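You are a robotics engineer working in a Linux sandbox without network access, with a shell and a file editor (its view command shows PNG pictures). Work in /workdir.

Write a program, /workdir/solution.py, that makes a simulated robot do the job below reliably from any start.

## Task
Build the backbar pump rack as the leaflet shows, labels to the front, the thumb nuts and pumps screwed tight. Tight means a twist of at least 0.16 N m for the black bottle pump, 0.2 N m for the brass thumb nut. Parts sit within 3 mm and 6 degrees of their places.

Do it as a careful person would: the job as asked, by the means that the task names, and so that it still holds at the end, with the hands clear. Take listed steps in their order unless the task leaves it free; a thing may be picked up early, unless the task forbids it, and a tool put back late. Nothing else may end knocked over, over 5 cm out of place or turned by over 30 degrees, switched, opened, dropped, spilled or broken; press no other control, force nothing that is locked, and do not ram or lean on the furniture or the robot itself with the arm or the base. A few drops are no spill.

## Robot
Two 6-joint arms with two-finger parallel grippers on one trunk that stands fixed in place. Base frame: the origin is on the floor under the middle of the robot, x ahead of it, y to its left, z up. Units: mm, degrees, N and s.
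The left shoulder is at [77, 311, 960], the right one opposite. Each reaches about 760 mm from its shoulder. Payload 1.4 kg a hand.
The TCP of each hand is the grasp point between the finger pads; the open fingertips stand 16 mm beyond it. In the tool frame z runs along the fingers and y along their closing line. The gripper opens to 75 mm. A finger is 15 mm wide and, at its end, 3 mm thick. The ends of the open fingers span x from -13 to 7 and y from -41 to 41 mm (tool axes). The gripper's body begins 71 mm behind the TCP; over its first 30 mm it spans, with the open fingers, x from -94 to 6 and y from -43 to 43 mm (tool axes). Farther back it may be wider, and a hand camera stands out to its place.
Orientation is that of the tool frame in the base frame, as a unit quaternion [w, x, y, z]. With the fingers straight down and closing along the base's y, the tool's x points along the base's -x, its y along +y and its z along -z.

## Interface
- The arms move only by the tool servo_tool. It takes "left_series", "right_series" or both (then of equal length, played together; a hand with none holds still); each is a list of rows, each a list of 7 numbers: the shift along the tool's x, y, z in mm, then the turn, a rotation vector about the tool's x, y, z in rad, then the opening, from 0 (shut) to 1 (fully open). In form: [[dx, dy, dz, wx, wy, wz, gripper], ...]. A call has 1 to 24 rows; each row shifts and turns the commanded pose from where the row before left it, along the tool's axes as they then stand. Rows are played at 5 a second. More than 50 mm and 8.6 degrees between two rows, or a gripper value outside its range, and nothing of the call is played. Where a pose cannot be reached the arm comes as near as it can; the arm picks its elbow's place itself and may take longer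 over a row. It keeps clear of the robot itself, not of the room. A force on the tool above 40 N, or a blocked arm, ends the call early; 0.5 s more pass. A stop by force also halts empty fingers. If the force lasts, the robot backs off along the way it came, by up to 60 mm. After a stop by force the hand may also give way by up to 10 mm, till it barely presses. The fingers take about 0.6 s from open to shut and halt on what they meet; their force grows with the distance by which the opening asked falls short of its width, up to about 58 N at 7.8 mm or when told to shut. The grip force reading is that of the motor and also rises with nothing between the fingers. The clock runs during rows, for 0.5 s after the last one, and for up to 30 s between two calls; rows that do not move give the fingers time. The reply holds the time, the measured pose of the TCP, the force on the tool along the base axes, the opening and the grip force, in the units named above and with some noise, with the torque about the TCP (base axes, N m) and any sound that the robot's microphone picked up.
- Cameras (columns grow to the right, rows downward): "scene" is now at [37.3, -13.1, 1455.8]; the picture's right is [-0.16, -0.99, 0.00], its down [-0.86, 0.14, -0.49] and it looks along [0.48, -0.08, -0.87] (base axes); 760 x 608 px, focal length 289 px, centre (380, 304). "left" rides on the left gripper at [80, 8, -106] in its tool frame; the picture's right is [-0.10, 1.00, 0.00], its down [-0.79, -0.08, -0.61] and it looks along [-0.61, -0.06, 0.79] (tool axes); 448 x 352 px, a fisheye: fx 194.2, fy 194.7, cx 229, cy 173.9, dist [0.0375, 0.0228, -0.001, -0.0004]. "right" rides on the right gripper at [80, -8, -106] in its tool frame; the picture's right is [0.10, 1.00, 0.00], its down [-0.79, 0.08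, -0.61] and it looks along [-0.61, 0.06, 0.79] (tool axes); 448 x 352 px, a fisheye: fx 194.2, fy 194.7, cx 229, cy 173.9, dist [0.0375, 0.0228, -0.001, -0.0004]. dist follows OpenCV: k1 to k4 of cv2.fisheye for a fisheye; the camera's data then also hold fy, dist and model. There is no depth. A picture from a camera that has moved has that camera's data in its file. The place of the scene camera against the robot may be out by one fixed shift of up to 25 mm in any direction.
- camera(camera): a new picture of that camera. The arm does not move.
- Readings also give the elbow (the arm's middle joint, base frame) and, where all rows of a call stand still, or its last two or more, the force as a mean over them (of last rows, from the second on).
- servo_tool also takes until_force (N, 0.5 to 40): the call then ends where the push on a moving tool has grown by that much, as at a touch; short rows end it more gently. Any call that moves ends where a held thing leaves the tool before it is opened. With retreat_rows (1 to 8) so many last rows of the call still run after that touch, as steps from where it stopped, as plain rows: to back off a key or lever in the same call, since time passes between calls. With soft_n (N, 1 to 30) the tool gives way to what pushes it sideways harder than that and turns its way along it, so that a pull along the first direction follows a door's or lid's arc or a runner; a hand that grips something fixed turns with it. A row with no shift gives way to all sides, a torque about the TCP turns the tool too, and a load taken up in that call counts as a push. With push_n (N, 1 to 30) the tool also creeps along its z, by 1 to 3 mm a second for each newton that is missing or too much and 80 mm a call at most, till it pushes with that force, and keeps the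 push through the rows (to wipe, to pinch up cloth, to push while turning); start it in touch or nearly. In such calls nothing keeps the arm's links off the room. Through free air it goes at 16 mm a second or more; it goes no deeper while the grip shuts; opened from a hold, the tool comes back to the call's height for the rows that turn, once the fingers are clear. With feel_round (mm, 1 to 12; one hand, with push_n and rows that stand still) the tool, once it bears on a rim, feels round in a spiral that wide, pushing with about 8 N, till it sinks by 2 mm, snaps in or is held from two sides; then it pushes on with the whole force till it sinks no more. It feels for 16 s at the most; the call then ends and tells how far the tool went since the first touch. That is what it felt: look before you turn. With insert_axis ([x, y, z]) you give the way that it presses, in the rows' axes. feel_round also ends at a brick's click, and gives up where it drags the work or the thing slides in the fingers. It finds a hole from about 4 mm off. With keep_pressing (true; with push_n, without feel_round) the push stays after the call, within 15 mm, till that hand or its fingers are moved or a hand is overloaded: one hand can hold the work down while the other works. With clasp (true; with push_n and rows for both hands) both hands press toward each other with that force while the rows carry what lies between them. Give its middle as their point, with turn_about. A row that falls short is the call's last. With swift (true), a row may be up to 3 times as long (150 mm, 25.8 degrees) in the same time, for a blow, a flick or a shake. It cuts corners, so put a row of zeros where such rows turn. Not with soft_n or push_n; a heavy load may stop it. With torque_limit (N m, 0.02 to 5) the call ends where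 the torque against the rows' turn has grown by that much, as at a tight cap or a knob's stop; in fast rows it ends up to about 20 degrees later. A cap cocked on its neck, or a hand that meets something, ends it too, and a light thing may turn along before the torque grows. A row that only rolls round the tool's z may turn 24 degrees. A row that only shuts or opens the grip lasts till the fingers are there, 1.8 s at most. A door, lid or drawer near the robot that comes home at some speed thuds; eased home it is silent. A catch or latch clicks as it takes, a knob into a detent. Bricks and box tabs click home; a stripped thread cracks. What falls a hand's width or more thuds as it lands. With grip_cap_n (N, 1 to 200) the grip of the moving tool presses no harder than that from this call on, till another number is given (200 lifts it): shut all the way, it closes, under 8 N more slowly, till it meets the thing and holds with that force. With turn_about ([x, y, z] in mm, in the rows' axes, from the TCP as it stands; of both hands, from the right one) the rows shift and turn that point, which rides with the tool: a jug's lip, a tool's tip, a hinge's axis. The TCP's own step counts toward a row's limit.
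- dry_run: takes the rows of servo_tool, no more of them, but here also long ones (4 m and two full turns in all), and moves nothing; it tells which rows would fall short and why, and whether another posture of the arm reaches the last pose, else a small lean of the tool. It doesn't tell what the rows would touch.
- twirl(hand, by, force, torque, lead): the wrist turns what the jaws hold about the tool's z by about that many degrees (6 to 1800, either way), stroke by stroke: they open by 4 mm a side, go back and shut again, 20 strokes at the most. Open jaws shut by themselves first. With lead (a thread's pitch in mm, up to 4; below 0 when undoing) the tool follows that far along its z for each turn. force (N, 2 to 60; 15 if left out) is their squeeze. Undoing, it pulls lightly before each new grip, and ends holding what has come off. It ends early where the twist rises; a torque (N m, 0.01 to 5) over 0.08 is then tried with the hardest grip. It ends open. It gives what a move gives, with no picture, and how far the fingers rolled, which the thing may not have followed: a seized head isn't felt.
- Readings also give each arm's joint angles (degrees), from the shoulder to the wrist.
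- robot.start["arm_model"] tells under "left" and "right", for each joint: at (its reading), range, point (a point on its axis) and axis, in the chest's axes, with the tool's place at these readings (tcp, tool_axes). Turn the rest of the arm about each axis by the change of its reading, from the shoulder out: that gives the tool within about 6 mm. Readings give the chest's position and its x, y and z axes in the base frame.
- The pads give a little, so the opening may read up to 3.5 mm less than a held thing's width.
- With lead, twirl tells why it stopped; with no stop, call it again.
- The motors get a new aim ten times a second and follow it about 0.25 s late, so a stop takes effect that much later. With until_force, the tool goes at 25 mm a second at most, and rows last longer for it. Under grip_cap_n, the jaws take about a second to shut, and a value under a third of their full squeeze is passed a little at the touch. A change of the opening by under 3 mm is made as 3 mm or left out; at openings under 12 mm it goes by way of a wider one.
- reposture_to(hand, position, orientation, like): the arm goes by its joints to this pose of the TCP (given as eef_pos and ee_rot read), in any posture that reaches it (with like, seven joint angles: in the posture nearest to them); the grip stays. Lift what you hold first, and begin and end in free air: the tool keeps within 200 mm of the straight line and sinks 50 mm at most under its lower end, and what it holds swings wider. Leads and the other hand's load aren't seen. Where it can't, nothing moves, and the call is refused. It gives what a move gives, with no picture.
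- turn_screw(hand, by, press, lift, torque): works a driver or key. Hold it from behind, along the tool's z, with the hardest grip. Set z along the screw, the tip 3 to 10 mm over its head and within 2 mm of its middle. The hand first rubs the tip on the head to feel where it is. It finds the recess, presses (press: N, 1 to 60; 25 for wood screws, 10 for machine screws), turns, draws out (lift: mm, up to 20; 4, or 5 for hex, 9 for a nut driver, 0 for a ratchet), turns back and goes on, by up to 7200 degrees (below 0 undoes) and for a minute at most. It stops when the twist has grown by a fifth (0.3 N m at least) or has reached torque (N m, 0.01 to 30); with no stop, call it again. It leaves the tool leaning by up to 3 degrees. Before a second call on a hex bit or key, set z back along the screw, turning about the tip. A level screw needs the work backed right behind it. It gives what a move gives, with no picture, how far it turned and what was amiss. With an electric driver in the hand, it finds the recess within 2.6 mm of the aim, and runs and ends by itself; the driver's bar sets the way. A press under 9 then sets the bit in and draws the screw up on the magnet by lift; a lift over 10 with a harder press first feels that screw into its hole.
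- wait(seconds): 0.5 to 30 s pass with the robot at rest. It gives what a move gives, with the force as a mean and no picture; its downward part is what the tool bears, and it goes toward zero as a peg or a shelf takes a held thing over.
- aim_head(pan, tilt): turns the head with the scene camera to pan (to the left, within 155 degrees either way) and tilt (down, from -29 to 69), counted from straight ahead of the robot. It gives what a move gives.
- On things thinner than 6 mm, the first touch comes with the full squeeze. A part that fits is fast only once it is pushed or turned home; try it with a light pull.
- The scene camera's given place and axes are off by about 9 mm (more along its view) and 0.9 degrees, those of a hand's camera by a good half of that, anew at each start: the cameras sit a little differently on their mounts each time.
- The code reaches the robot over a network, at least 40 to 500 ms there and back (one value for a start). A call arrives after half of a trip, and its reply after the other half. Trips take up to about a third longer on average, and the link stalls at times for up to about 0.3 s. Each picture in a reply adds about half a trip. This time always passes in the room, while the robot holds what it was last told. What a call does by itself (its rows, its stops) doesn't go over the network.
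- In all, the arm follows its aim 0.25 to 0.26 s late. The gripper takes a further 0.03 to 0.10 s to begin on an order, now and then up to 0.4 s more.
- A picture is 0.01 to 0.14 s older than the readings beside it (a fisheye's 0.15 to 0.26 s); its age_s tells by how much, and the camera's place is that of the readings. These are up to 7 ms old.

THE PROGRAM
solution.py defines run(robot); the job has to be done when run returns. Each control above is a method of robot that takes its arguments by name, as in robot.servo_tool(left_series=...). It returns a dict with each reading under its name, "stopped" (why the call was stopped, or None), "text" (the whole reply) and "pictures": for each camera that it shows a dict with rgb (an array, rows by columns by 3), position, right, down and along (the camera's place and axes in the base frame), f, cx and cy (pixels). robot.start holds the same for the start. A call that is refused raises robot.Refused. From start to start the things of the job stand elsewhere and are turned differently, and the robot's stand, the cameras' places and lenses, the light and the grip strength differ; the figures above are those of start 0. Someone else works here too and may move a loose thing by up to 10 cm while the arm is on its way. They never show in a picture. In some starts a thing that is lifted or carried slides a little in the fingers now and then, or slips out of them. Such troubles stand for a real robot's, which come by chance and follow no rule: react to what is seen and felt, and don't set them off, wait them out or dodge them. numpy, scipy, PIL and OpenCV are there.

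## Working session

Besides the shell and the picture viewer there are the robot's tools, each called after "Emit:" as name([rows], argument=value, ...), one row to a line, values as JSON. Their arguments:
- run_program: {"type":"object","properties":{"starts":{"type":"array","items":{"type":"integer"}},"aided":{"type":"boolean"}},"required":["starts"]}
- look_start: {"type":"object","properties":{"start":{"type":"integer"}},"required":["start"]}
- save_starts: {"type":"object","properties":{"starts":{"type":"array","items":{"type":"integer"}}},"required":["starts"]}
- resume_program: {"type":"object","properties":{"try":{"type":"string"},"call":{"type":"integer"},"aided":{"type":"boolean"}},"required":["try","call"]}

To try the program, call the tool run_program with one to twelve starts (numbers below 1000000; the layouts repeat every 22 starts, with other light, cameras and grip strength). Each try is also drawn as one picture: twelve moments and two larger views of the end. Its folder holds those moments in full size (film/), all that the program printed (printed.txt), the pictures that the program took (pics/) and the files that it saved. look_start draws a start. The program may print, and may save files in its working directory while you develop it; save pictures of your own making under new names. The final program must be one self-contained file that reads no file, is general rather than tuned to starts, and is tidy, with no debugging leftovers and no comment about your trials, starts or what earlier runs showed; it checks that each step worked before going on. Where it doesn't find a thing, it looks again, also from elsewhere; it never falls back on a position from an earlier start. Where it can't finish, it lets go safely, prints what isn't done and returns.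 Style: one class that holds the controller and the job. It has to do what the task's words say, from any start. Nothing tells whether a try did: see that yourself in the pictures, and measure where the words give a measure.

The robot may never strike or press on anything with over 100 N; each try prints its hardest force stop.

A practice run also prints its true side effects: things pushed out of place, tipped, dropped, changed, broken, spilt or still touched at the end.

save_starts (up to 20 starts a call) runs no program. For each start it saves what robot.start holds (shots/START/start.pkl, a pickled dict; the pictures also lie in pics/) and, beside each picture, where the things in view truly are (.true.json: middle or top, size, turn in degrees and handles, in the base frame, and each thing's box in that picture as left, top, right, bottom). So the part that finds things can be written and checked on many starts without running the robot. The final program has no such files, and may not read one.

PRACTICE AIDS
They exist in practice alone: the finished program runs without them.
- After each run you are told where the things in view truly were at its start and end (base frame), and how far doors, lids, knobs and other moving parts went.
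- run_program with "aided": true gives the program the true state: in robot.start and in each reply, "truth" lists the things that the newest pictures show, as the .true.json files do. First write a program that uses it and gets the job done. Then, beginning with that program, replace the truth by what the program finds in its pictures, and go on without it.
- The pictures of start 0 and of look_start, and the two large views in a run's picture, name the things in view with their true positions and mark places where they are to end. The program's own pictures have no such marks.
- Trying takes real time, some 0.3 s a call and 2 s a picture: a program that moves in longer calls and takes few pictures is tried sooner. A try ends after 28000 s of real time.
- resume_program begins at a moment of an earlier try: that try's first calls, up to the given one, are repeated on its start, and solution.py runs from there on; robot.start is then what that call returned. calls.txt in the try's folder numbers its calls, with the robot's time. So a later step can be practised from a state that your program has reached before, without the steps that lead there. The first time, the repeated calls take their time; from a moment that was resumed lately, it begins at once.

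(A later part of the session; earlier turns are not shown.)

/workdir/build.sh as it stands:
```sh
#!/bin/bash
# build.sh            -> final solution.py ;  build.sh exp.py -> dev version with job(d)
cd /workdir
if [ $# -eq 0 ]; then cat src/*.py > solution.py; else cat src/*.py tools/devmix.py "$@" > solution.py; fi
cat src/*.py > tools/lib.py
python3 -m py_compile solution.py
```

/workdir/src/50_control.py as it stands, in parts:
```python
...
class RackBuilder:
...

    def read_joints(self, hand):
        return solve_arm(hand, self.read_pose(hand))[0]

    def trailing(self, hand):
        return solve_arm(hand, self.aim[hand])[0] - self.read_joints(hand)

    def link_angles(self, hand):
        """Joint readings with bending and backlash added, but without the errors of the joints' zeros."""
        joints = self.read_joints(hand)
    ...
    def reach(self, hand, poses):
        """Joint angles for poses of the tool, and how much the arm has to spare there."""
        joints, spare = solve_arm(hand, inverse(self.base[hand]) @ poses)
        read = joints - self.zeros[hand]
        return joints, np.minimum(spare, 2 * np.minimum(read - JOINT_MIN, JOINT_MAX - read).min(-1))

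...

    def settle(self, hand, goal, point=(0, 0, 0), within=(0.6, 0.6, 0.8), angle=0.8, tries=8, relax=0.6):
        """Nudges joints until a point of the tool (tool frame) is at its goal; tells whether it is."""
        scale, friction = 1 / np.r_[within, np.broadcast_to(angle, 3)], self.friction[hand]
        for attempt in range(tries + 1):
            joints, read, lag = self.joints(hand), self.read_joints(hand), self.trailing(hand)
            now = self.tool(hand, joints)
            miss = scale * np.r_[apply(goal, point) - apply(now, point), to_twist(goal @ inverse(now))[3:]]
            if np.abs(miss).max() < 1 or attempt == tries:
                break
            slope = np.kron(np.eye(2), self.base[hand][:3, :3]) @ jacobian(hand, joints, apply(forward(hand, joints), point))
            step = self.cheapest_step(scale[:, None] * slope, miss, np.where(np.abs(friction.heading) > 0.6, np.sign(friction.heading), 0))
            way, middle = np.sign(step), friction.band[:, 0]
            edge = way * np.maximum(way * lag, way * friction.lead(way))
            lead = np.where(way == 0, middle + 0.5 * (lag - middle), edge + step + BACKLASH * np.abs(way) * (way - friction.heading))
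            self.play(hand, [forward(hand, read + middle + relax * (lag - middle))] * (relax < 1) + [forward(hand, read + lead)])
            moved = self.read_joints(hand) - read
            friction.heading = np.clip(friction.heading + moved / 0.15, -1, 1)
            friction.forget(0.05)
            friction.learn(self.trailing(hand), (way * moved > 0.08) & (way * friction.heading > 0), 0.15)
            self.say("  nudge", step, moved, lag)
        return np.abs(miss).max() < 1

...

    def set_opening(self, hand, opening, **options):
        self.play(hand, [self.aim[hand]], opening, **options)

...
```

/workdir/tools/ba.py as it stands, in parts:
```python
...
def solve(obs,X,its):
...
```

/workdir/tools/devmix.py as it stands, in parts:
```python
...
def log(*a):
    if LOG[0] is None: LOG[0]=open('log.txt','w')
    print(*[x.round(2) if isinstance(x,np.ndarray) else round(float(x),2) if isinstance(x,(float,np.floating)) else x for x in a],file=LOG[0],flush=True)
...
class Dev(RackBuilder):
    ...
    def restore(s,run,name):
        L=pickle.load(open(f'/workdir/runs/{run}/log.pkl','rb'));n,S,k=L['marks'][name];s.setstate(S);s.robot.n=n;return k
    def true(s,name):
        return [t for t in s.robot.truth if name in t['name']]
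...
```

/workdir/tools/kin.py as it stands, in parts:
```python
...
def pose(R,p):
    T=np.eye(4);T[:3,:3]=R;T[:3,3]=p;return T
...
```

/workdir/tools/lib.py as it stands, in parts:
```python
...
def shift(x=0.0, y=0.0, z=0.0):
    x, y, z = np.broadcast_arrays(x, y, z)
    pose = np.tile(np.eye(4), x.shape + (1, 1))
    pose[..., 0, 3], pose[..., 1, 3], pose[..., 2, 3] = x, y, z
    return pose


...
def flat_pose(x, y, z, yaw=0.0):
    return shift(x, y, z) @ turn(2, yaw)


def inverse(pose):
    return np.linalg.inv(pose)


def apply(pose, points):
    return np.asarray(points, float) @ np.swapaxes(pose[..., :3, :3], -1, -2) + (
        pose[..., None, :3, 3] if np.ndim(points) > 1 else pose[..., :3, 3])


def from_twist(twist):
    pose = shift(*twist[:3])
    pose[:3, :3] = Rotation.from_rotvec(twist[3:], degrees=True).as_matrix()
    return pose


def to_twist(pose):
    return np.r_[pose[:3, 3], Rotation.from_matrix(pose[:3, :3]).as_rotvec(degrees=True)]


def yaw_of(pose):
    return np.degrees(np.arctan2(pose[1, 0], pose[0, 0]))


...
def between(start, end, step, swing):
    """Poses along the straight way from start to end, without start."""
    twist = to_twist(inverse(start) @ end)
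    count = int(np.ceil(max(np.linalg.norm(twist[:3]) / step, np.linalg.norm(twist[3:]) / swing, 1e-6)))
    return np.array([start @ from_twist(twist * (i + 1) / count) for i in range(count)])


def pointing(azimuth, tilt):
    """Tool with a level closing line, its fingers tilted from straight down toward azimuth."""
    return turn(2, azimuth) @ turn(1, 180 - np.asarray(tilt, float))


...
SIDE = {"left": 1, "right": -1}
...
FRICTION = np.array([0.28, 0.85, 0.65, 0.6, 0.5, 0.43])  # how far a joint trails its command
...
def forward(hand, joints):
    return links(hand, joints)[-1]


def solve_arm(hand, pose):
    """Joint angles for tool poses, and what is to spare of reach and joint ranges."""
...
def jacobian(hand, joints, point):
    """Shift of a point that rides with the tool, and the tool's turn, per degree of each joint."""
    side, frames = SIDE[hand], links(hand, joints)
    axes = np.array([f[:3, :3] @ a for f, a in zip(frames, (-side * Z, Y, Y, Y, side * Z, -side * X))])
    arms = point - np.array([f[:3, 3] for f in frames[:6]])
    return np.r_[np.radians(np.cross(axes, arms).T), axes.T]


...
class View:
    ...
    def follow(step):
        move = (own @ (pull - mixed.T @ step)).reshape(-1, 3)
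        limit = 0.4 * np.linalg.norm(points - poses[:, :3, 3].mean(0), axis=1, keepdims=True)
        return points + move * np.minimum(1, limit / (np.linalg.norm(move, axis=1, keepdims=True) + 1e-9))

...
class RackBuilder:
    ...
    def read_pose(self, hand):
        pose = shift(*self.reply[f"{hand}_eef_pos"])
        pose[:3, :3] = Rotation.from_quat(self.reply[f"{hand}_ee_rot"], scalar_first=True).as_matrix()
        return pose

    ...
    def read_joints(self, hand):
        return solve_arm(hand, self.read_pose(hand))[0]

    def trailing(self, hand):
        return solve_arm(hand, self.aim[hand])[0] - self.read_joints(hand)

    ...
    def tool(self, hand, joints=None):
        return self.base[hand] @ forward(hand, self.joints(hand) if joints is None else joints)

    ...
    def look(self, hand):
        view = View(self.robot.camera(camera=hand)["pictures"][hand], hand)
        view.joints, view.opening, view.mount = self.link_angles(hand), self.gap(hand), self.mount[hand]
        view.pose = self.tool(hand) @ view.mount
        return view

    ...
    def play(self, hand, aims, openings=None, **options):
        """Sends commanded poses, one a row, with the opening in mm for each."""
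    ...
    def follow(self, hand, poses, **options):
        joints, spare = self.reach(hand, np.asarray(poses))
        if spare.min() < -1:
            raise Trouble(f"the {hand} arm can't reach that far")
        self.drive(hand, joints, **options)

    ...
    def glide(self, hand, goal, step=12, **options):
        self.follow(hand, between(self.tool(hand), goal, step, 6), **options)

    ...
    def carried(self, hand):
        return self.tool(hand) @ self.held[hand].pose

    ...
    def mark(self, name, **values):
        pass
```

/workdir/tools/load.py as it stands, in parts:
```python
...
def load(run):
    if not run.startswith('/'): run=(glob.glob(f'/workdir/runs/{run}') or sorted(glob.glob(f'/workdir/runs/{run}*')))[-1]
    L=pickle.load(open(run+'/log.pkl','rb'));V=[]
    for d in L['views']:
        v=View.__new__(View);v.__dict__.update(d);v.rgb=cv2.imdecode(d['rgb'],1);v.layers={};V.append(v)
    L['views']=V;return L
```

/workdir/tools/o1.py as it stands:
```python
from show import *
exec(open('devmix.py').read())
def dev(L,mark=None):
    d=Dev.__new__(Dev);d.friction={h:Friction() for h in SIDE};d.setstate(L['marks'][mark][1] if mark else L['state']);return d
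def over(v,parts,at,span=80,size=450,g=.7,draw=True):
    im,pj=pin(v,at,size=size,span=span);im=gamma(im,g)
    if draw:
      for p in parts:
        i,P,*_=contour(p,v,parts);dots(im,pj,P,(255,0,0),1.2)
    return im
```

View /workdir/v/a.png

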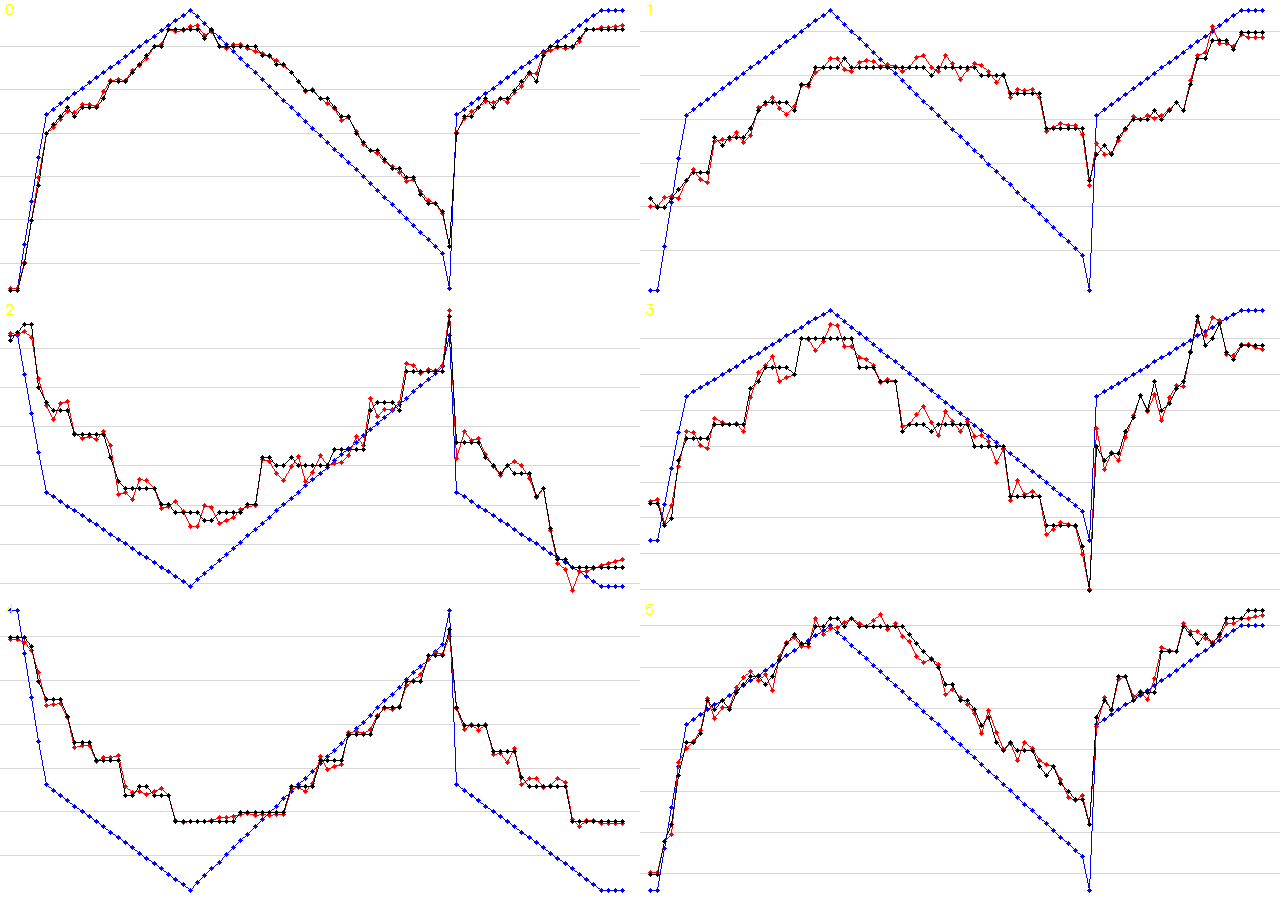

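```bash
cd /workdir/tools && cat > c5.py <<'E'
from o1 import *
L=load('019');R=L['state'][0]['rec'];hand='right'
def fused(r):
    P=shift(*r['right_eef_pos']);P[:3,:3]=Rotation.from_quat(r['right_ee_rot'],scalar_first=True).as_matrix()
    q=np.array(r['right_joint angles'])[[0,1,3,4,5,6]];F=forward(hand,q);J=jacobian(hand,q,F[:3,3])
    e=np.r_[P[:3,3]-F[:3,3],to_twist(P@inverse(F))[3:]];W=1/np.array([.03]*3+[.035]*3)
    return q+np.linalg.solve((J*W[:,None]).T@(J*W[:,None])+np.eye(6)/.03**2,(J*W[:,None]).T@(e*W))
C=np.array([r[1][-1] for r in R]);Q=np.array([fused(r[2]) for r in R]);T=[r[0] for r in R]
if __name__=='__main__':
  print(Q[0])
  for a,b in((8,26),(46,61)):
    off=(C-Q)[a:b].mean(0);print('off',off)
    for i in range(a,b):
        A,B=forward(hand,C[i]),forward(hand,Q[i]+off);print(i,T[i],Q[i]-Q[i-1],B[:3,3]-A[:3,3],to_twist(B@inverse(A))[3:])
E
python3 c5.py
```

```text
[  0.22  32.03  80.15  57.27  46.48 -73.99]
off [ 0.19  0.65 -0.92  0.49 -0.78 -0.01]
8 A+ [ 0.08 -0.01 -0.01 -0.01 -0.18  0.39] [-0.16 -0.14  0.08] [-0.17 -0.15 -0.06]
9 A+ [-0.    0.38 -0.27  0.25 -0.33 -0.12] [ 0.02  0.04 -0.95] [0.07 0.03 0.05]
10 A+ [ 0.09  0.01 -0.03 -0.07  0.01  0.1 ] [ 0.37  0.12 -0.75] [ 0.   -0.1   0.04]
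11 A+ [-0.    0.03 -0.02  0.03 -0.01 -0.07] [ 0.56 -0.5  -0.78] [-0.05 -0.22  0.05]
12 A+ [-0.03  0.06 -0.01 -0.02 -0.19  0.22] [ 0.63 -0.82 -0.79] [ 0.09 -0.13 -0.12]
13 A+ [ 0.16 -0.05  0.01  0.01  0.01  0.09] [ 0.41 -0.24 -0.41] [ 0.03 -0.2  -0.05]
14 A+ [ 0.13  0.11 -0.25  0.52  0.02  0.09] [-0.7   0.06 -0.22] [-0.06  0.14 -0.01]
15 A+ [ 0.01  0.18 -0.38  0.08  0.   -0.01] [ 0.75 -0.45  0.34] [-0.12 -0.09 -0.03]
16 A+ [-0.02  0.1  -0.07  0.23 -0.39 -0.05] [ 0.25 -0.28  0.54] [0.18 0.04 0.02]
17 A+ [ 0.13  0.01  0.   -0.02 -0.01  0.01] [0.22 0.12 0.52] [ 0.13 -0.06  0.12]
18 A+ [ 0.08  0.02  0.   -0.04  0.06  0.24] [ 0.21 -0.    0.41] [ 0.03 -0.01 -0.01]
19 A+ [ 0.08 -0.07 -0.01  0.04 -0.02  0.2 ] [-0.    0.09  1.08] [ 0.01 -0.02 -0.09]
20 A+ [ 0.12  0.02  0.03 -0.11 -0.03  0.09] [0.16 0.48 0.97] [-0.01 -0.12 -0.05]
21 A+ [ 0.01  0.24 -0.24  0.49  0.01 -0.11] [-0.54 -0.14  0.24] [-0.11  0.18  0.  ]
22 A+ [ 0.19 -0.01  0.    0.   -0.03  0.01] [-0.76  0.75  0.42] [-0.14  0.08  0.16]
23 A+ [-0.03  0.23 -0.07  0.   -0.3   0.23] [-0.67  0.73 -0.39] [ 0.1   0.33 -0.  ]
24 A+ [ 0.02 -0.01 -0.01 -0.01  0.   -0.05] [-0.38  0.23 -0.22] [0.04 0.16 0.02]
25 A+ [ 0.04 -0.   -0.01  0.03 -0.    0.12] [-0.4  -0.09 -0.05] [-0.01  0.15 -0.05]
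off [-0.45 -1.19 -0.09  0.34  0.09 -0.62]
46 A- [-0.14 -0.04  0.02 -0.01  0.03 -0.21] [0.08 0.02 2.1 ] [ 0.09 -0.29  0.1 ]
47 A- [ 0.02 -0.02  0.01  0.03  0.31  0.15] [-0.34  0.24  1.58] [-0.11 -0.03 -0.  ]
48 A- [-0.16  0.01  0.02 -0.04  0.   -0.33] [ 0.04 -0.24  1.28] [-0.07 -0.13  0.1 ]
49 A- [-0.14  0.01  0.01  0.02  0.   -0.11] [ 0.01 -0.5   1.06] [ 0.   -0.03  0.08]
50 A- [-0.07 -0.22  0.56 -0.65  0.02  0.08] [ 0.03 -0.27  0.14] [ 0.08 -0.15 -0.02]
51 A- [-0.03 -0.06  0.01 -0.    0.18 -0.1 ] [-0.02 -0.14  0.11] [-0.02 -0.13  0.02]
52 A- [-0.1   0.04 -0.02 -0.04  0.08  0.06] [ 0.15 -0.23 -0.3 ] [ 0.    0.02 -0.09]
53 A- [-0.05  0.    0.02  0.01 -0.01 -0.02] [-0.07  0.2  -0.52] [ 0.09  0.17 -0.09]
54 A- [-0.08 -0.02 -0.03  0.05  0.03 -0.19] [-0.07  0.34 -0.44] [0.13 0.18 0.01]
55 A- [-0.09 -0.38  0.45 -0.46  0.27 -0.09] [-0.02 -0.24 -0.15] [-0.06 -0.14 -0.03]
56 A- [0.01 0.03 0.03 0.   0.04 0.06] [-0.42  0.6  -0.67] [ 0.    0.1  -0.03]
57 A- [-0.15  0.   -0.01  0.01  0.01 -0.18] [-0.25  0.23 -0.79] [ 0.06  0.12 -0.02]
58 A- [-0.08 -0.02  0.01 -0.01  0.25 -0.14] [-0.15 -0.24 -1.21] [-0.12  0.14 -0.01]
59 A- [-0.05  0.01 -0.02 -0.01  0.04 -0.08] [-0.07  0.09 -1.33] [-0.08  0.19  0.03]
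60 A- [-0.11 -0.05 -0.01 -0.3  -0.01  0.01] [ 1.11  0.12 -0.84] [ 0.03 -0.02 -0.05]
```

```bash
cd /workdir
cat > tools/ex12.py <<'E'
def job(d):
    k=d.restore('016_start1','nut hover');hand,goal=k['hand'],k['goal'];held=d.held[hand];pt=held.pose[:3,3]
    rng=np.random.default_rng(0)
    for P in (shift(-20,-30,60)@goal@inverse(held.pose),shift(-60,-40,130)@pointing(25,45)):
      d.glide(hand,P,8);q0=d.read_joints(hand);P0=forward(hand,q0)
      dq=q0-solve_arm(hand,shift(z=12)@P0)[0];s=np.sign(dq);log('posture',q0,dq)
      for m,n,p in ((1,2,1),(1,4,1),(1,8,1),(2,4,1),(2,8,1),(2,6,2)):
        D=np.maximum(np.abs(dq)*m,m*np.array([.4,.8,1,1,.8,.8]));E=[];TR=[]
        for i in range(7):
            G=shift(*rng.uniform(-2,2,2),rng.uniform(-3,3))@P0;q=solve_arm(hand,G)[0]
            rows=[q-s*(D+FRICTION)]*3+[q-s*D*(1-k/n)**p+s*FRICTION for k in range(1,n+1)]
            d.play(hand,forward(hand,np.array(rows)));E.append(apply(d.read_pose(hand),pt)-apply(G,pt));TR.append(d.trailing(hand))
        log(m,n,p,'mean',np.mean(E,0),'sd',np.std(E,0,ddof=1),'trail',np.mean(TR,0),np.std(TR,0,ddof=1))
E
./build.sh tools/ex12.py
```

```text
(no output)
```

Emit:
resume_program(try="016_start1", call=156, aided=true)

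```text
start 1: the program ran to its end; ended at 476 s after 86 calls; force stops 0; side effects: rack nut is still touched; picture: runs/020_start1/film.png
truly, at the start (base frame, mm): purple backbar bottle middle [544.0, 145.0, 801.0], turned -5.0 degrees; purple name tag middle [352.0, 23.0, 763.0], turned -97.0 degrees; orange backbar bottle middle [641.0, 284.0, 801.0], turned -100.0 degrees; orange name tag middle [343.0, -48.0, 763.0], turned -97.0 degrees; green backbar bottle middle [446.0, 326.0, 801.0], turned -152.0 degrees; green name tag middle [360.0, 95.0, 763.0], turned -97.0 degrees; white keeper plate middle [421.0, -215.0, 756.0], turned -2.0 degrees; black drip pan middle [566.0, -313.0, 748.0], turned 2.0 degrees; steel drip grate middle [507.0, -420.0, 752.0], turned -7.0 degrees; black bottle pump middle [379.0, 248.0, 816.0], turned -90.0 degrees; black bottle pump middle [454.0, 248.0, 816.0], turned -90.0 degrees; black bottle pump middle [529.0, 248.0, 816.0], turned -90.0 degrees; brass thumb nut middle [301.0, -325.0, 746.0], turned -99.0 degrees; brass thumb nut middle [356.0, -314.0, 746.0], turned -72.0 degrees; wooden plate rest middle [421.0, -215.0, 747.0], turned -92.0 degrees; small yellow t-shirt middle [438.0, 558.0, 770.0], its own corners (two of the hem, then the upper outer ends) [[422.0, 593.0, 748.0], [420.0, 566.0, 741.0], [352.0, 501.0, 741.0], [538.0, 587.0, 741.0]], the middle of its top edge [463.0, 516.0, 741.0], 21% lying open
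truly, at the end (base frame, mm): purple backbar bottle middle [517.0, 37.0, 809.0], turned -89.0 degrees; purple name tag middle [352.0, 23.0, 763.0], turned -97.0 degrees; orange backbar bottle middle [517.0, -35.0, 809.0], turned -91.0 degrees; orange name tag middle [343.0, -48.0, 763.0], turned -97.0 degrees; green backbar bottle middle [517.0, -107.0, 809.0], turned 90.0 degrees; green name tag middle [360.0, 95.0, 763.0], turned -97.0 degrees; white keeper plate middle [517.0, -34.0, 850.0], turned 90.0 degrees; black drip pan middle [566.0, -313.0, 748.0], turned 2.0 degrees; steel drip grate middle [507.0, -420.0, 752.0], turned -7.0 degrees; black bottle pump middle [379.0, 248.0, 816.0], turned -90.0 degrees; black bottle pump middle [454.0, 248.0, 816.0], turned -90.0 degrees; black bottle pump middle [529.0, 248.0, 816.0], turned -90.0 degrees; brass thumb nut middle [416.0, -76.0, 847.0], turned -119.0 degrees; brass thumb nut middle [356.0, -314.0, 746.0], turned -72.0 degrees; steel pump rack middle [474.0, -35.0, 801.0], turned -90.0 degrees; wooden tag holder middle [352.0, 23.0, 748.0], turned -97.0 degrees
```

```bash
cd /workdir; cat runs/020_start1/log.txt | cut -c1-260
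```

```text
posture [  1.92  33.67  77.23  59.64  44.42 -72.53] [ 0.    0.3   2.27 -2.57  0.    0.  ]
1 2 1 mean [-0.71 -1.23 -3.44] sd [0.5  1.28 2.4 ] trail [ 0.09  0.61  0.35 -0.44  0.31  0.03] [0.16 0.21 0.49 0.44 0.13 0.19]
1 4 1 mean [-1.29 -0.43 -3.88] sd [0.62 0.84 0.98] trail [-0.01  0.62  0.22 -0.34  0.33 -0.2 ] [0.1  0.17 0.38 0.35 0.16 0.1 ]
1 8 1 mean [-1.55 -0.18 -4.59] sd [0.8  0.71 1.53] trail [-0.02  0.59  0.09 -0.23  0.4  -0.2 ] [0.08 0.24 0.4  0.37 0.12 0.11]
2 4 1 mean [-1.9   0.05 -5.31] sd [0.89 0.95 1.03] trail [-0.1   0.83 -0.43  0.27  0.26 -0.3 ] [0.14 0.25 0.31 0.26 0.18 0.12]
2 8 1 mean [-2.18  0.25 -4.87] sd [0.69 0.7  1.08] trail [-0.07  0.84 -0.39  0.16  0.4  -0.33] [0.08 0.22 0.33 0.34 0.11 0.12]
2 6 2 mean [-2.22 -0.81 -4.87] sd [0.7  0.97 0.88] trail [-0.06  0.88 -0.34  0.05  0.06 -0.34] [0.1  0.21 0.28 0.29 0.15 0.12]
posture [ 33.39  12.81 127.04  -4.42  93.68   9.19] [ 0.    1.6   1.28 -2.89  0.   -0.  ]
1 2 1 mean [-3.19 -2.38 -6.88] sd [0.92 0.47 1.01] trail [-0.01  0.27  0.1  -0.39 -0.12 -0.47] [0.13 0.16 0.18 0.21 0.13 0.14]
1 4 1 mean [-4.06 -2.98 -7.63] sd [0.85 0.56 0.65] trail [-0.02  0.26  0.07 -0.62 -0.16 -0.54] [0.12 0.17 0.34 0.31 0.17 0.14]
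1 8 1 mean [-3.16 -4.4  -6.7 ] sd [0.86 0.91 0.8 ] trail [ 0.23  0.41  0.1  -0.75 -0.09 -0.47] [0.12 0.15 0.33 0.28 0.17 0.11]
2 4 1 mean [-4.2  -4.93 -6.72] sd [0.91 1.05 0.78] trail [ 0.23  0.64 -0.21 -0.65 -0.02 -0.34] [0.21 0.23 0.35 0.32 0.18 0.14]
2 8 1 mean [-3.81 -5.61 -7.1 ] sd [0.75 0.41 0.73] trail [ 0.31  0.56 -0.19 -0.65 -0.05 -0.22] [0.09 0.11 0.2  0.35 0.11 0.09]
2 6 2 mean [-2.73 -5.63 -6.95] sd [0.54 0.66 0.84] trail [ 0.46  0.43  0.02 -0.7   0.11 -0.25] [0.13 0.08 0.27 0.33 0.17 0.08]
cpu 0.85 robot 476.0 calls 242
```

```bash
cd /workdir/tools && python3 - <<'E'
from c5 import *
L=load('020');L0=load('016_start1');aim=L0['marks']['nut hover'][1][0]['aim']['right'];out=[]
for n,name,kw,r in L['calls']:
    for row in kw['right_series']: aim=aim@from_twist(np.r_[row[:3],np.degrees(row[3:6])])
    q=fused(r);c=solve_arm(hand,aim)[0];out.append(np.r_[n,len(kw['right_series']),c-q,q])
out=np.array(out);print(out[44:][:,[0,1,2,3,4,5,6,7,8,10,11]])
E
```

```text
[[201.     5.    -0.     0.2    0.34  -0.64  -0.13  -0.36  33.09 127.41  -4.9 ]
 [202.     5.     0.03   0.44   0.15  -0.57  -0.04  -0.41  33.49 127.63  -4.39]
 [203.     5.    -0.17   0.26  -0.    -0.42  -0.25  -0.5   33.48 127.53  -4.85]
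 [204.     5.     0.01   0.47   0.01  -0.22  -0.17  -0.57  33.6  127.5   -4.58]
 [205.     5.    -0.22   0.12   0.05  -0.5   -0.32  -0.63  33.37 127.3   -4.39]
 [206.     5.     0.13   0.36  -0.32   0.14   0.02  -0.3   33.42 127.95  -5.6 ]
 [207.     5.     0.07   0.08   0.22  -0.16  -0.04  -0.49  33.59 127.6   -5.47]
 [208.     7.    -0.07   0.01   0.45  -0.92  -0.16  -0.56  33.29 126.81  -3.58]
 [209.     7.     0.14   0.23  -0.12  -0.26   0.02  -0.66  33.37 128.53  -5.48]
 [210.     7.    -0.02   0.17   0.49  -0.96  -0.15  -0.44  33.23 127.07  -3.78]
 [211.     7.    -0.08   0.5   -0.25  -0.41  -0.32  -0.62  33.1  127.56  -4.07]
 [212.     7.     0.15   0.32   0.1   -0.63   0.03  -0.34  33.34 128.06  -4.58]
 [213.     7.    -0.07   0.44  -0.35  -0.38  -0.13  -0.51  33.74 127.62  -4.17]
 [214.     7.    -0.16   0.21  -0.05  -0.44  -0.37  -0.69  33.49 127.79  -4.12]
 [215.    11.    -0.01   0.43   0.33  -0.97  -0.41  -0.71  33.27 127.13  -4.21]
 [216.    11.     0.2    0.28   0.39  -0.94  -0.08  -0.46  32.9  127.19  -4.49]
 [217.    11.     0.31   0.15   0.43  -0.86   0.02  -0.52  33.12 126.67  -3.81]
 [218.    11.     0.28   0.48   0.25  -0.9   -0.04  -0.4   33.18 126.67  -3.63]
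 [219.    11.     0.15   0.49  -0.25  -0.42  -0.25  -0.37  32.96 127.99  -5.1 ]
 [220.    11.     0.35   0.51  -0.29  -0.34   0.    -0.24  33.11 127.92  -5.1 ]
 [221.    11.     0.28   0.55  -0.18  -0.8   -0.03  -0.49  33.39 127.69  -4.08]
 [222.     7.     0.26   0.73  -0.26  -0.74  -0.09  -0.27  32.93 128.04  -4.28]
 [223.     7.     0.13   0.41   0.21  -1.08  -0.1   -0.58  33.02 127.39  -3.3 ]
 [224.     7.    -0.04   0.83  -0.3   -0.52  -0.23  -0.53  33.12 128.03  -4.17]
 [225.     7.     0.02   0.97  -0.71  -0.25  -0.11  -0.33  33.24 128.06  -4.94]
 [226.     7.     0.35   0.67  -0.39  -0.41   0.05  -0.26  33.26 128.43  -5.08]
 [227.     7.     0.49   0.46  -0.23  -0.64   0.13  -0.19  32.94 127.51  -3.69]
 [228.     7.     0.35   0.42   0.16  -0.79   0.03  -0.4   33.21 127.73  -3.94]
 [229.    11.     0.35   0.63  -0.46  -0.16  -0.07  -0.18  33.1  128.74  -5.57]
 [230.    11.     0.14   0.62  -0.43  -0.32  -0.24  -0.28  32.93 128.22  -4.88]
 [231.    11.     0.28   0.49  -0.12  -1.08  -0.03  -0.23  32.96 127.27  -3.29]
 [232.    11.     0.31   0.63  -0.02  -0.76  -0.01  -0.24  33.22 127.49  -4.69]
 [233.    11.     0.37   0.67  -0.37  -0.44   0.03  -0.31  32.93 128.42  -4.18]
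 [234.    11.     0.36   0.63  -0.09  -0.88   0.01  -0.19  32.99 127.87  -4.6 ]
 [235.    11.     0.33   0.37  -0.1   -0.44  -0.04  -0.06  32.89 127.62  -4.27]
 [236.     9.     0.53   0.49  -0.48  -0.24   0.21  -0.19  32.88 128.02  -4.36]
 [237.     9.     0.42   0.53   0.05  -0.75   0.05  -0.24  33.17 128.11  -4.76]
 [238.     9.     0.3    0.48  -0.1   -0.45  -0.08  -0.33  32.97 127.24  -3.82]
 [239.     9.     0.58   0.5   -0.06  -0.64   0.24  -0.24  33.2  127.56  -3.93]
 [240.     9.     0.59   0.28  -0.06  -0.42   0.22  -0.19  32.99 127.53  -4.41]
 [241.     9.     0.46   0.42   0.2   -1.06   0.11  -0.3   33.11 127.39  -4.5 ]
 [242.     9.     0.31   0.35   0.42  -1.12  -0.08  -0.3   32.89 127.16  -4.12]]
```

```bash
cd /workdir && cat > tools/ex11.py <<'E'
def tr(d,n): return [(np.round(apply(shift(z=-740),t['centre']),1),t['yaw'],t['tilt']) for t in d.true(n)][:1]
def job(d):
    k=d.restore('016_start1','nut hover');hand,goal=k['hand'],k['goal'];held=d.held[hand];H=inverse(held.pose)
    def rep(*w,look=True):
        if look: d.look(hand)
        m=to_twist(inverse(seat)@d.carried(hand))
        log(d.robot.n,*w,m,d.trailing(hand),d.reply[hand+'_ft_force'],d.reply[hand+'_wrist_torque'],tr(d,'nut') if look else '');return m
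    seat=shift(*goal[:3,3]);a0=yaw_of(goal)-10;fix=np.zeros(3)
    def path(x,y,z): return seat@flat_pose(x+fix[0],y+fix[1],fix[2]+z+np.array([8,6,4,2,.5,0,0,0,0,0]),a0-4*np.arange(1,11))@H
    def up(): d.glide(hand,seat@flat_pose(0,-2,24,a0)@H,6,free=False)
    for i in range(2):
        up();d.follow(hand,path(-.5,-2,14),free=False);m=rep('air',look=False);fix+=(1,.6)[i]*(np.array([-.5,-2,14])-m[:3])
    for dx,dy in ((-.5,-2),(-1.5,-2),(-1,-1),(-1,-3),(0,-1),(0,-3),(-2,-1),(-2,-3),(-1,0)):
        up();d.follow(hand,path(dx,dy,7),free=False);m=rep('down',dx,dy);fix[:2]+=.4*(np.array([dx,dy])-m[:2])
        d.glide(hand,shift(z=7)@d.tool(hand),3,free=False);m=rep('up',look=False)
        if m[2]<11.5: break
    d.mark('in',hand=hand,goal=goal)
    if m[2]>11.5: return
    now=d.carried(hand);a=yaw_of(now)
    for k in range(3):
        d.follow(hand,flat_pose(*now[:2,3],now[2,3]-2,a-20*k-np.arange(4,21,4))@H,free=False);rep('turned')
    d.mark('stroke',hand=hand,goal=goal)
    A=d.aim[hand]
    for t in np.r_[np.eye(6),-np.eye(6)]*[8,8,8,4,4,4]:
        d.play(hand,[A@from_twist(t/2),A@from_twist(t)]);rep('push',t,look=False)
    d.play(hand,[A]);rep('end')
E
./build.sh tools/ex11.py
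```

```text
(no output)
```

Emit:
resume_program(try="016_start1", call=156, aided=true)

```text
start 1: the program ran to its end; ended at 301 s after 28 calls; force stops 0; side effects: rack nut is still touched; picture: runs/021_start1/film.png
truly, at the start (base frame, mm): purple backbar bottle middle [544.0, 145.0, 801.0], turned -5.0 degrees; purple name tag middle [352.0, 23.0, 763.0], turned -97.0 degrees; orange backbar bottle middle [641.0, 284.0, 801.0], turned -100.0 degrees; orange name tag middle [343.0, -48.0, 763.0], turned -97.0 degrees; green backbar bottle middle [446.0, 326.0, 801.0], turned -152.0 degrees; green name tag middle [360.0, 95.0, 763.0], turned -97.0 degrees; white keeper plate middle [421.0, -215.0, 756.0], turned -2.0 degrees; black drip pan middle [566.0, -313.0, 748.0], turned 2.0 degrees; steel drip grate middle [507.0, -420.0, 752.0], turned -7.0 degrees; black bottle pump middle [379.0, 248.0, 816.0], turned -90.0 degrees; black bottle pump middle [454.0, 248.0, 816.0], turned -90.0 degrees; black bottle pump middle [529.0, 248.0, 816.0], turned -90.0 degrees; brass thumb nut middle [301.0, -325.0, 746.0], turned -99.0 degrees; brass thumb nut middle [356.0, -314.0, 746.0], turned -72.0 degrees; wooden plate rest middle [421.0, -215.0, 747.0], turned -92.0 degrees; small yellow t-shirt middle [438.0, 558.0, 770.0], its own corners (two of the hem, then the upper outer ends) [[422.0, 593.0, 748.0], [420.0, 566.0, 741.0], [352.0, 501.0, 741.0], [538.0, 587.0, 741.0]], the middle of its top edge [463.0, 516.0, 741.0], 21% lying open
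truly, at the end (base frame, mm): purple backbar bottle middle [517.0, 37.0, 809.0], turned -89.0 degrees; purple name tag middle [352.0, 23.0, 763.0], turned -97.0 degrees; orange backbar bottle middle [517.0, -35.0, 809.0], turned -91.0 degrees; orange name tag middle [343.0, -48.0, 763.0], turned -97.0 degrees; green backbar bottle middle [517.0, -107.0, 809.0], turned 90.0 degrees; green name tag middle [360.0, 95.0, 763.0], turned -97.0 degrees; white keeper plate middle [517.0, -34.0, 850.0], turned 90.0 degrees; black drip pan middle [566.0, -313.0, 748.0], turned 2.0 degrees; steel drip grate middle [507.0, -420.0, 752.0], turned -7.0 degrees; black bottle pump middle [379.0, 248.0, 816.0], turned -90.0 degrees; black bottle pump middle [454.0, 248.0, 816.0], turned -90.0 degrees; black bottle pump middle [529.0, 248.0, 816.0], turned -90.0 degrees; brass thumb nut middle [517.0, -158.0, 865.0], turned -172.0 degrees; brass thumb nut middle [356.0, -314.0, 746.0], turned -72.0 degrees; wooden plate rest middle [421.0, -215.0, 747.0], turned -92.0 degrees; steel pump rack middle [474.0, -35.0, 801.0], turned -90.0 degrees
```

```bash
cd /workdir; cat runs/021_start1/log.txt | cut -c1-260
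```

```text
158 air [ -1.26  -1.88   9.73  -0.32   0.43 -12.85] [ 0.08 -1.05  0.44 -0.86  0.13  0.32] [1.4, 0.9, -0.2] [0.02, 0.06, 0.06] 
160 air [ -1.33  -3.39  12.17  -0.2    0.87 -12.6 ] [ 0.41 -1.25  0.45 -1.12  0.7   0.58] [0.2, -1.2, -1.5] [0.04, -0.04, 0.09] 
163 down -0.5 -2 [ -0.8   -1.15   7.17   0.19   0.74 -12.48] [ 0.37 -1.13  0.32 -0.81  1.01  0.42] [3.4, 0.1, -1.4] [0.04, -0.12, 0.14] [(array([ 517., -158.,  125.]), -111.0, 0)]
164 up [ -0.86  -1.07   7.73   0.16   0.83 -12.47] [ 0.15 -1.18 -1.31  1.56  0.28  0.28] [1.3, 1.0, -7.1] [0.13, -0.15, 0.09] 
MARK in call 164
166 turned [ -0.76  -0.74   6.57   0.3    0.17 -32.23] [ 0.34 -0.04 -0.21  0.19  0.82  0.34] [-0.2, -1.2, -0.7] [0.04, 0.06, 0.07] [(array([ 517., -158.,  125.]), -131.0, 0)]
168 turned [ -0.66  -0.41   6.67   0.41   0.11 -51.82] [ 0.38  0.95 -0.92  0.72  1.1   0.73] [-4.0, -2.5, -1.1] [0.05, -0.11, 0.03] [(array([ 517., -158.,  125.]), -151.0, 0)]
170 turned [ -0.39   0.37   6.39   0.33   0.01 -72.36] [ 0.11  0.76 -0.68  0.54  0.45  0.23] [-5.9, -3.9, 0.1] [0.04, 0.03, 0.1] [(array([ 517., -158.,  125.]), -171.0, 0)]
MARK stroke call 170
171 push [8. 0. 0. 0. 0. 0.] [ -0.51   0.74   6.43   0.48  -0.28 -72.74] [ 0.61  0.65  0.67 -0.35  0.35  0.45] [2.1, -1.3, 3.1] [0.05, 0.2, 0.14] 
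172 push [0. 8. 0. 0. 0. 0.] [ -0.46   0.58   6.19  -1.11   0.19 -73.07] [ 0.43  0.9  -0.71 -0.95 -0.16  0.09] [-5.3, -4.9, 1.0] [0.21, -0.18, 0.05] 
173 push [0. 0. 8. 0. 0. 0.] [  0.59  -2.7    5.93  -1.41   0.09 -72.96] [-0.38  0.68  1.16 -3.08 -0.7  -0.47] [-3.3, 1.5, 5.6] [0.04, -0.05, -0.05] 
174 push [0. 0. 0. 4. 0. 0.] [ -0.48   0.02   6.57  -2.26   0.12 -75.38] [ 0.26  0.72 -0.5   0.3   0.86 -0.27] [-5.1, -3.2, -0.1] [0.26, -0.13, 0.06] 
175 push [0. 0. 0. 0. 4. 0.] [  0.14  -1.91   6.06  -1.64   2.55 -73.  ] [-0.36  0.07  0.04 -0.02 -1.94  0.04] [-5.1, -1.3, 1.1] [-0.02, -0.14, -0.11] 
176 push [0. 0. 0. 0. 0. 4.] [  0.43  -0.77   6.09   1.34   0.34 -74.75] [ 0.05 -0.16  0.95 -1.19 -0.15  1.23] [0.7, -0.3, 2.6] [-0.14, 0.09, 0.09] 
177 push [-8. -0. -0. -0. -0. -0.] [  0.76  -2.85   6.19  -0.2    0.58 -73.2 ] [-0.1   0.25 -0.83 -0.17  0.13 -0.98] [-6.3, -3.9, -2.8] [0.07, -0.26, -0.1] 
178 push [-0. -8. -0. -0. -0. -0.] [  0.89  -2.89   6.4    0.48   0.03 -72.69] [-0.07 -0.52  1.43 -0.49  0.27 -0.34] [3.1, 3.5, 2.8] [-0.1, 0.09, -0.04] 
179 push [-0. -0. -8. -0. -0. -0.] [ -0.46   0.45   6.69   0.7    0.05 -72.87] [ 0.69 -0.3  -0.44  1.59  0.65  0.17] [0.4, -2.8, -4.4] [0.01, 0.0, 0.09] 
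180 push [-0. -0. -0. -4. -0. -0.] [  0.91  -1.64   6.36   1.17  -0.71 -70.56] [-0.38 -0.38  1.2  -1.61 -1.88  0.04] [3.7, 2.6, 2.2] [-0.07, 0.03, -0.09] 
181 push [-0. -0. -0. -0. -4. -0.] [  0.33  -0.04   6.19   0.44  -2.97 -72.78] [ 0.36  0.13  0.86 -1.61  1.17 -0.35] [1.0, -1.2, 0.0] [0.17, 0.1, 0.07] 
182 push [-0. -0. -0. -0. -0. -4.] [ -0.22  -1.48   6.15  -2.45  -0.83 -71.2 ] [-0.03  0.34 -0.16 -0.24 -0.7  -1.55] [-4.8, -2.9, -1.5] [0.13, -0.25, -0.12] 
184 end [  0.56  -2.52   6.29  -1.36  -0.67 -72.43] [-0.01 -0.03  0.49 -0.61 -0.78  0.82] [1.2, 1.7, 1.6] [-0.09, 0.08, 0.03] [(array([ 517., -158.,  125.]), -172.0, 0)]
cpu 0.59 robot 300.6 calls 184
```

```bash
cd /workdir
python3 - <<'E'
def sub(f,a,b,n=1):
    s=open(f).read();assert a in s,(f,a);open(f,'w').write(s.replace(a,b) if n==0 else s.replace(a,b,n))
def cut(f,a,b,new=''):
    s=open(f).read();i=s.index(a);j=s.index(b,i);open(f,'w').write(s[:i]+new+s[j:])
f='src/50_control.py'
cut(f,'    def settle(','    def set_opening','''    def approach(self, hand, path, point):
        """Backs off and runs down a path with every joint on the move, which makes its end repeatable.

        The tool starts a little turned about a point (tool frame), by whatever keeps the slowest joint going.
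        """
        fade = np.linspace(1, -0.4, len(path)).clip(0)
        twists = [shift(*point) @ np.array([from_twist(np.r_[0, 0, 0, share * (yaw * path[-1, 2, :3] + pitch * Y)]) for share in fade])
                  @ shift(*-point) for yaw, pitch in itertools.product((0, -3, 3), (0, -1.2, 1.2))]
        joints = self.reach(hand, path @ np.array(twists))[0]
        pace = np.abs(joints[:, len(path) // 4] - joints[:, -len(path) // 3]) / [0.4, 0.7, 1, 1, 0.7, 1e-3]
        path = path @ twists[np.argmax(pace.min(1).clip(0, 1))]
        now = self.tool(hand)
        above = shift(z=max(0, apply(path[0], point)[2] - apply(now, point)[2])) @ now
        self.follow(hand, np.r_[between(now, above, 6, 6), between(above, path[0], 8, 7), path], free=False)

''')
cut(f,'    def read_joints(','    def trailing','''    def read_joints(self, hand):
        """The joint angles that agree best with the readings of both the joints and the pose."""
        joints, read = np.delete(self.reply[f"{hand}_joint angles"], 2), self.read_pose(hand)
        pose = forward(hand, joints)
        slope, miss = jacobian(hand, joints, pose[:3, 3]), np.r_[read[:3, 3] - pose[:3, 3], to_twist(read @ inverse(pose))[3:]]
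        return joints + np.linalg.solve(slope.T @ slope + np.eye(6), slope.T @ miss)

''')
E
cd tools; python3 - <<'E'
from o1 import *
L=load('013_start1');d=dev(L)
for n,name,kw,r in L['calls'][::12]:
    if name=='camera': continue
    d.reply=r;print([ (d.read_joints(h)-solve_arm(h,d.read_pose(h))[0]) for h in SIDE])
E
```

```text
[array([0., 0., 0., 0., 0., 0.]), array([0., 0., 0., 0., 0., 0.])]
[array([0., 0., 0., 0., 0., 0.]), array([0., 0., 0., 0., 0., 0.])]
[array([0., 0., 0., 0., 0., 0.]), array([0., 0., 0., 0., 0., 0.])]
[array([0., 0., 0., 0., 0., 0.]), array([0., 0., 0., 0., 0., 0.])]
[array([0., 0., 0., 0., 0., 0.]), array([0., 0., 0., 0., 0., 0.])]
[array([0., 0., 0., 0., 0., 0.]), array([0., 0., 0., 0., 0., 0.])]
[array([0., 0., 0., 0., 0., 0.]), array([0., 0., 0., 0., 0., 0.])]
[array([0., 0., 0., 0., 0., 0.]), array([0., 0., 0., 0., 0., 0.])]
[array([0., 0., 0., 0., 0., 0.]), array([0., 0., 0., 0., 0., 0.])]
```

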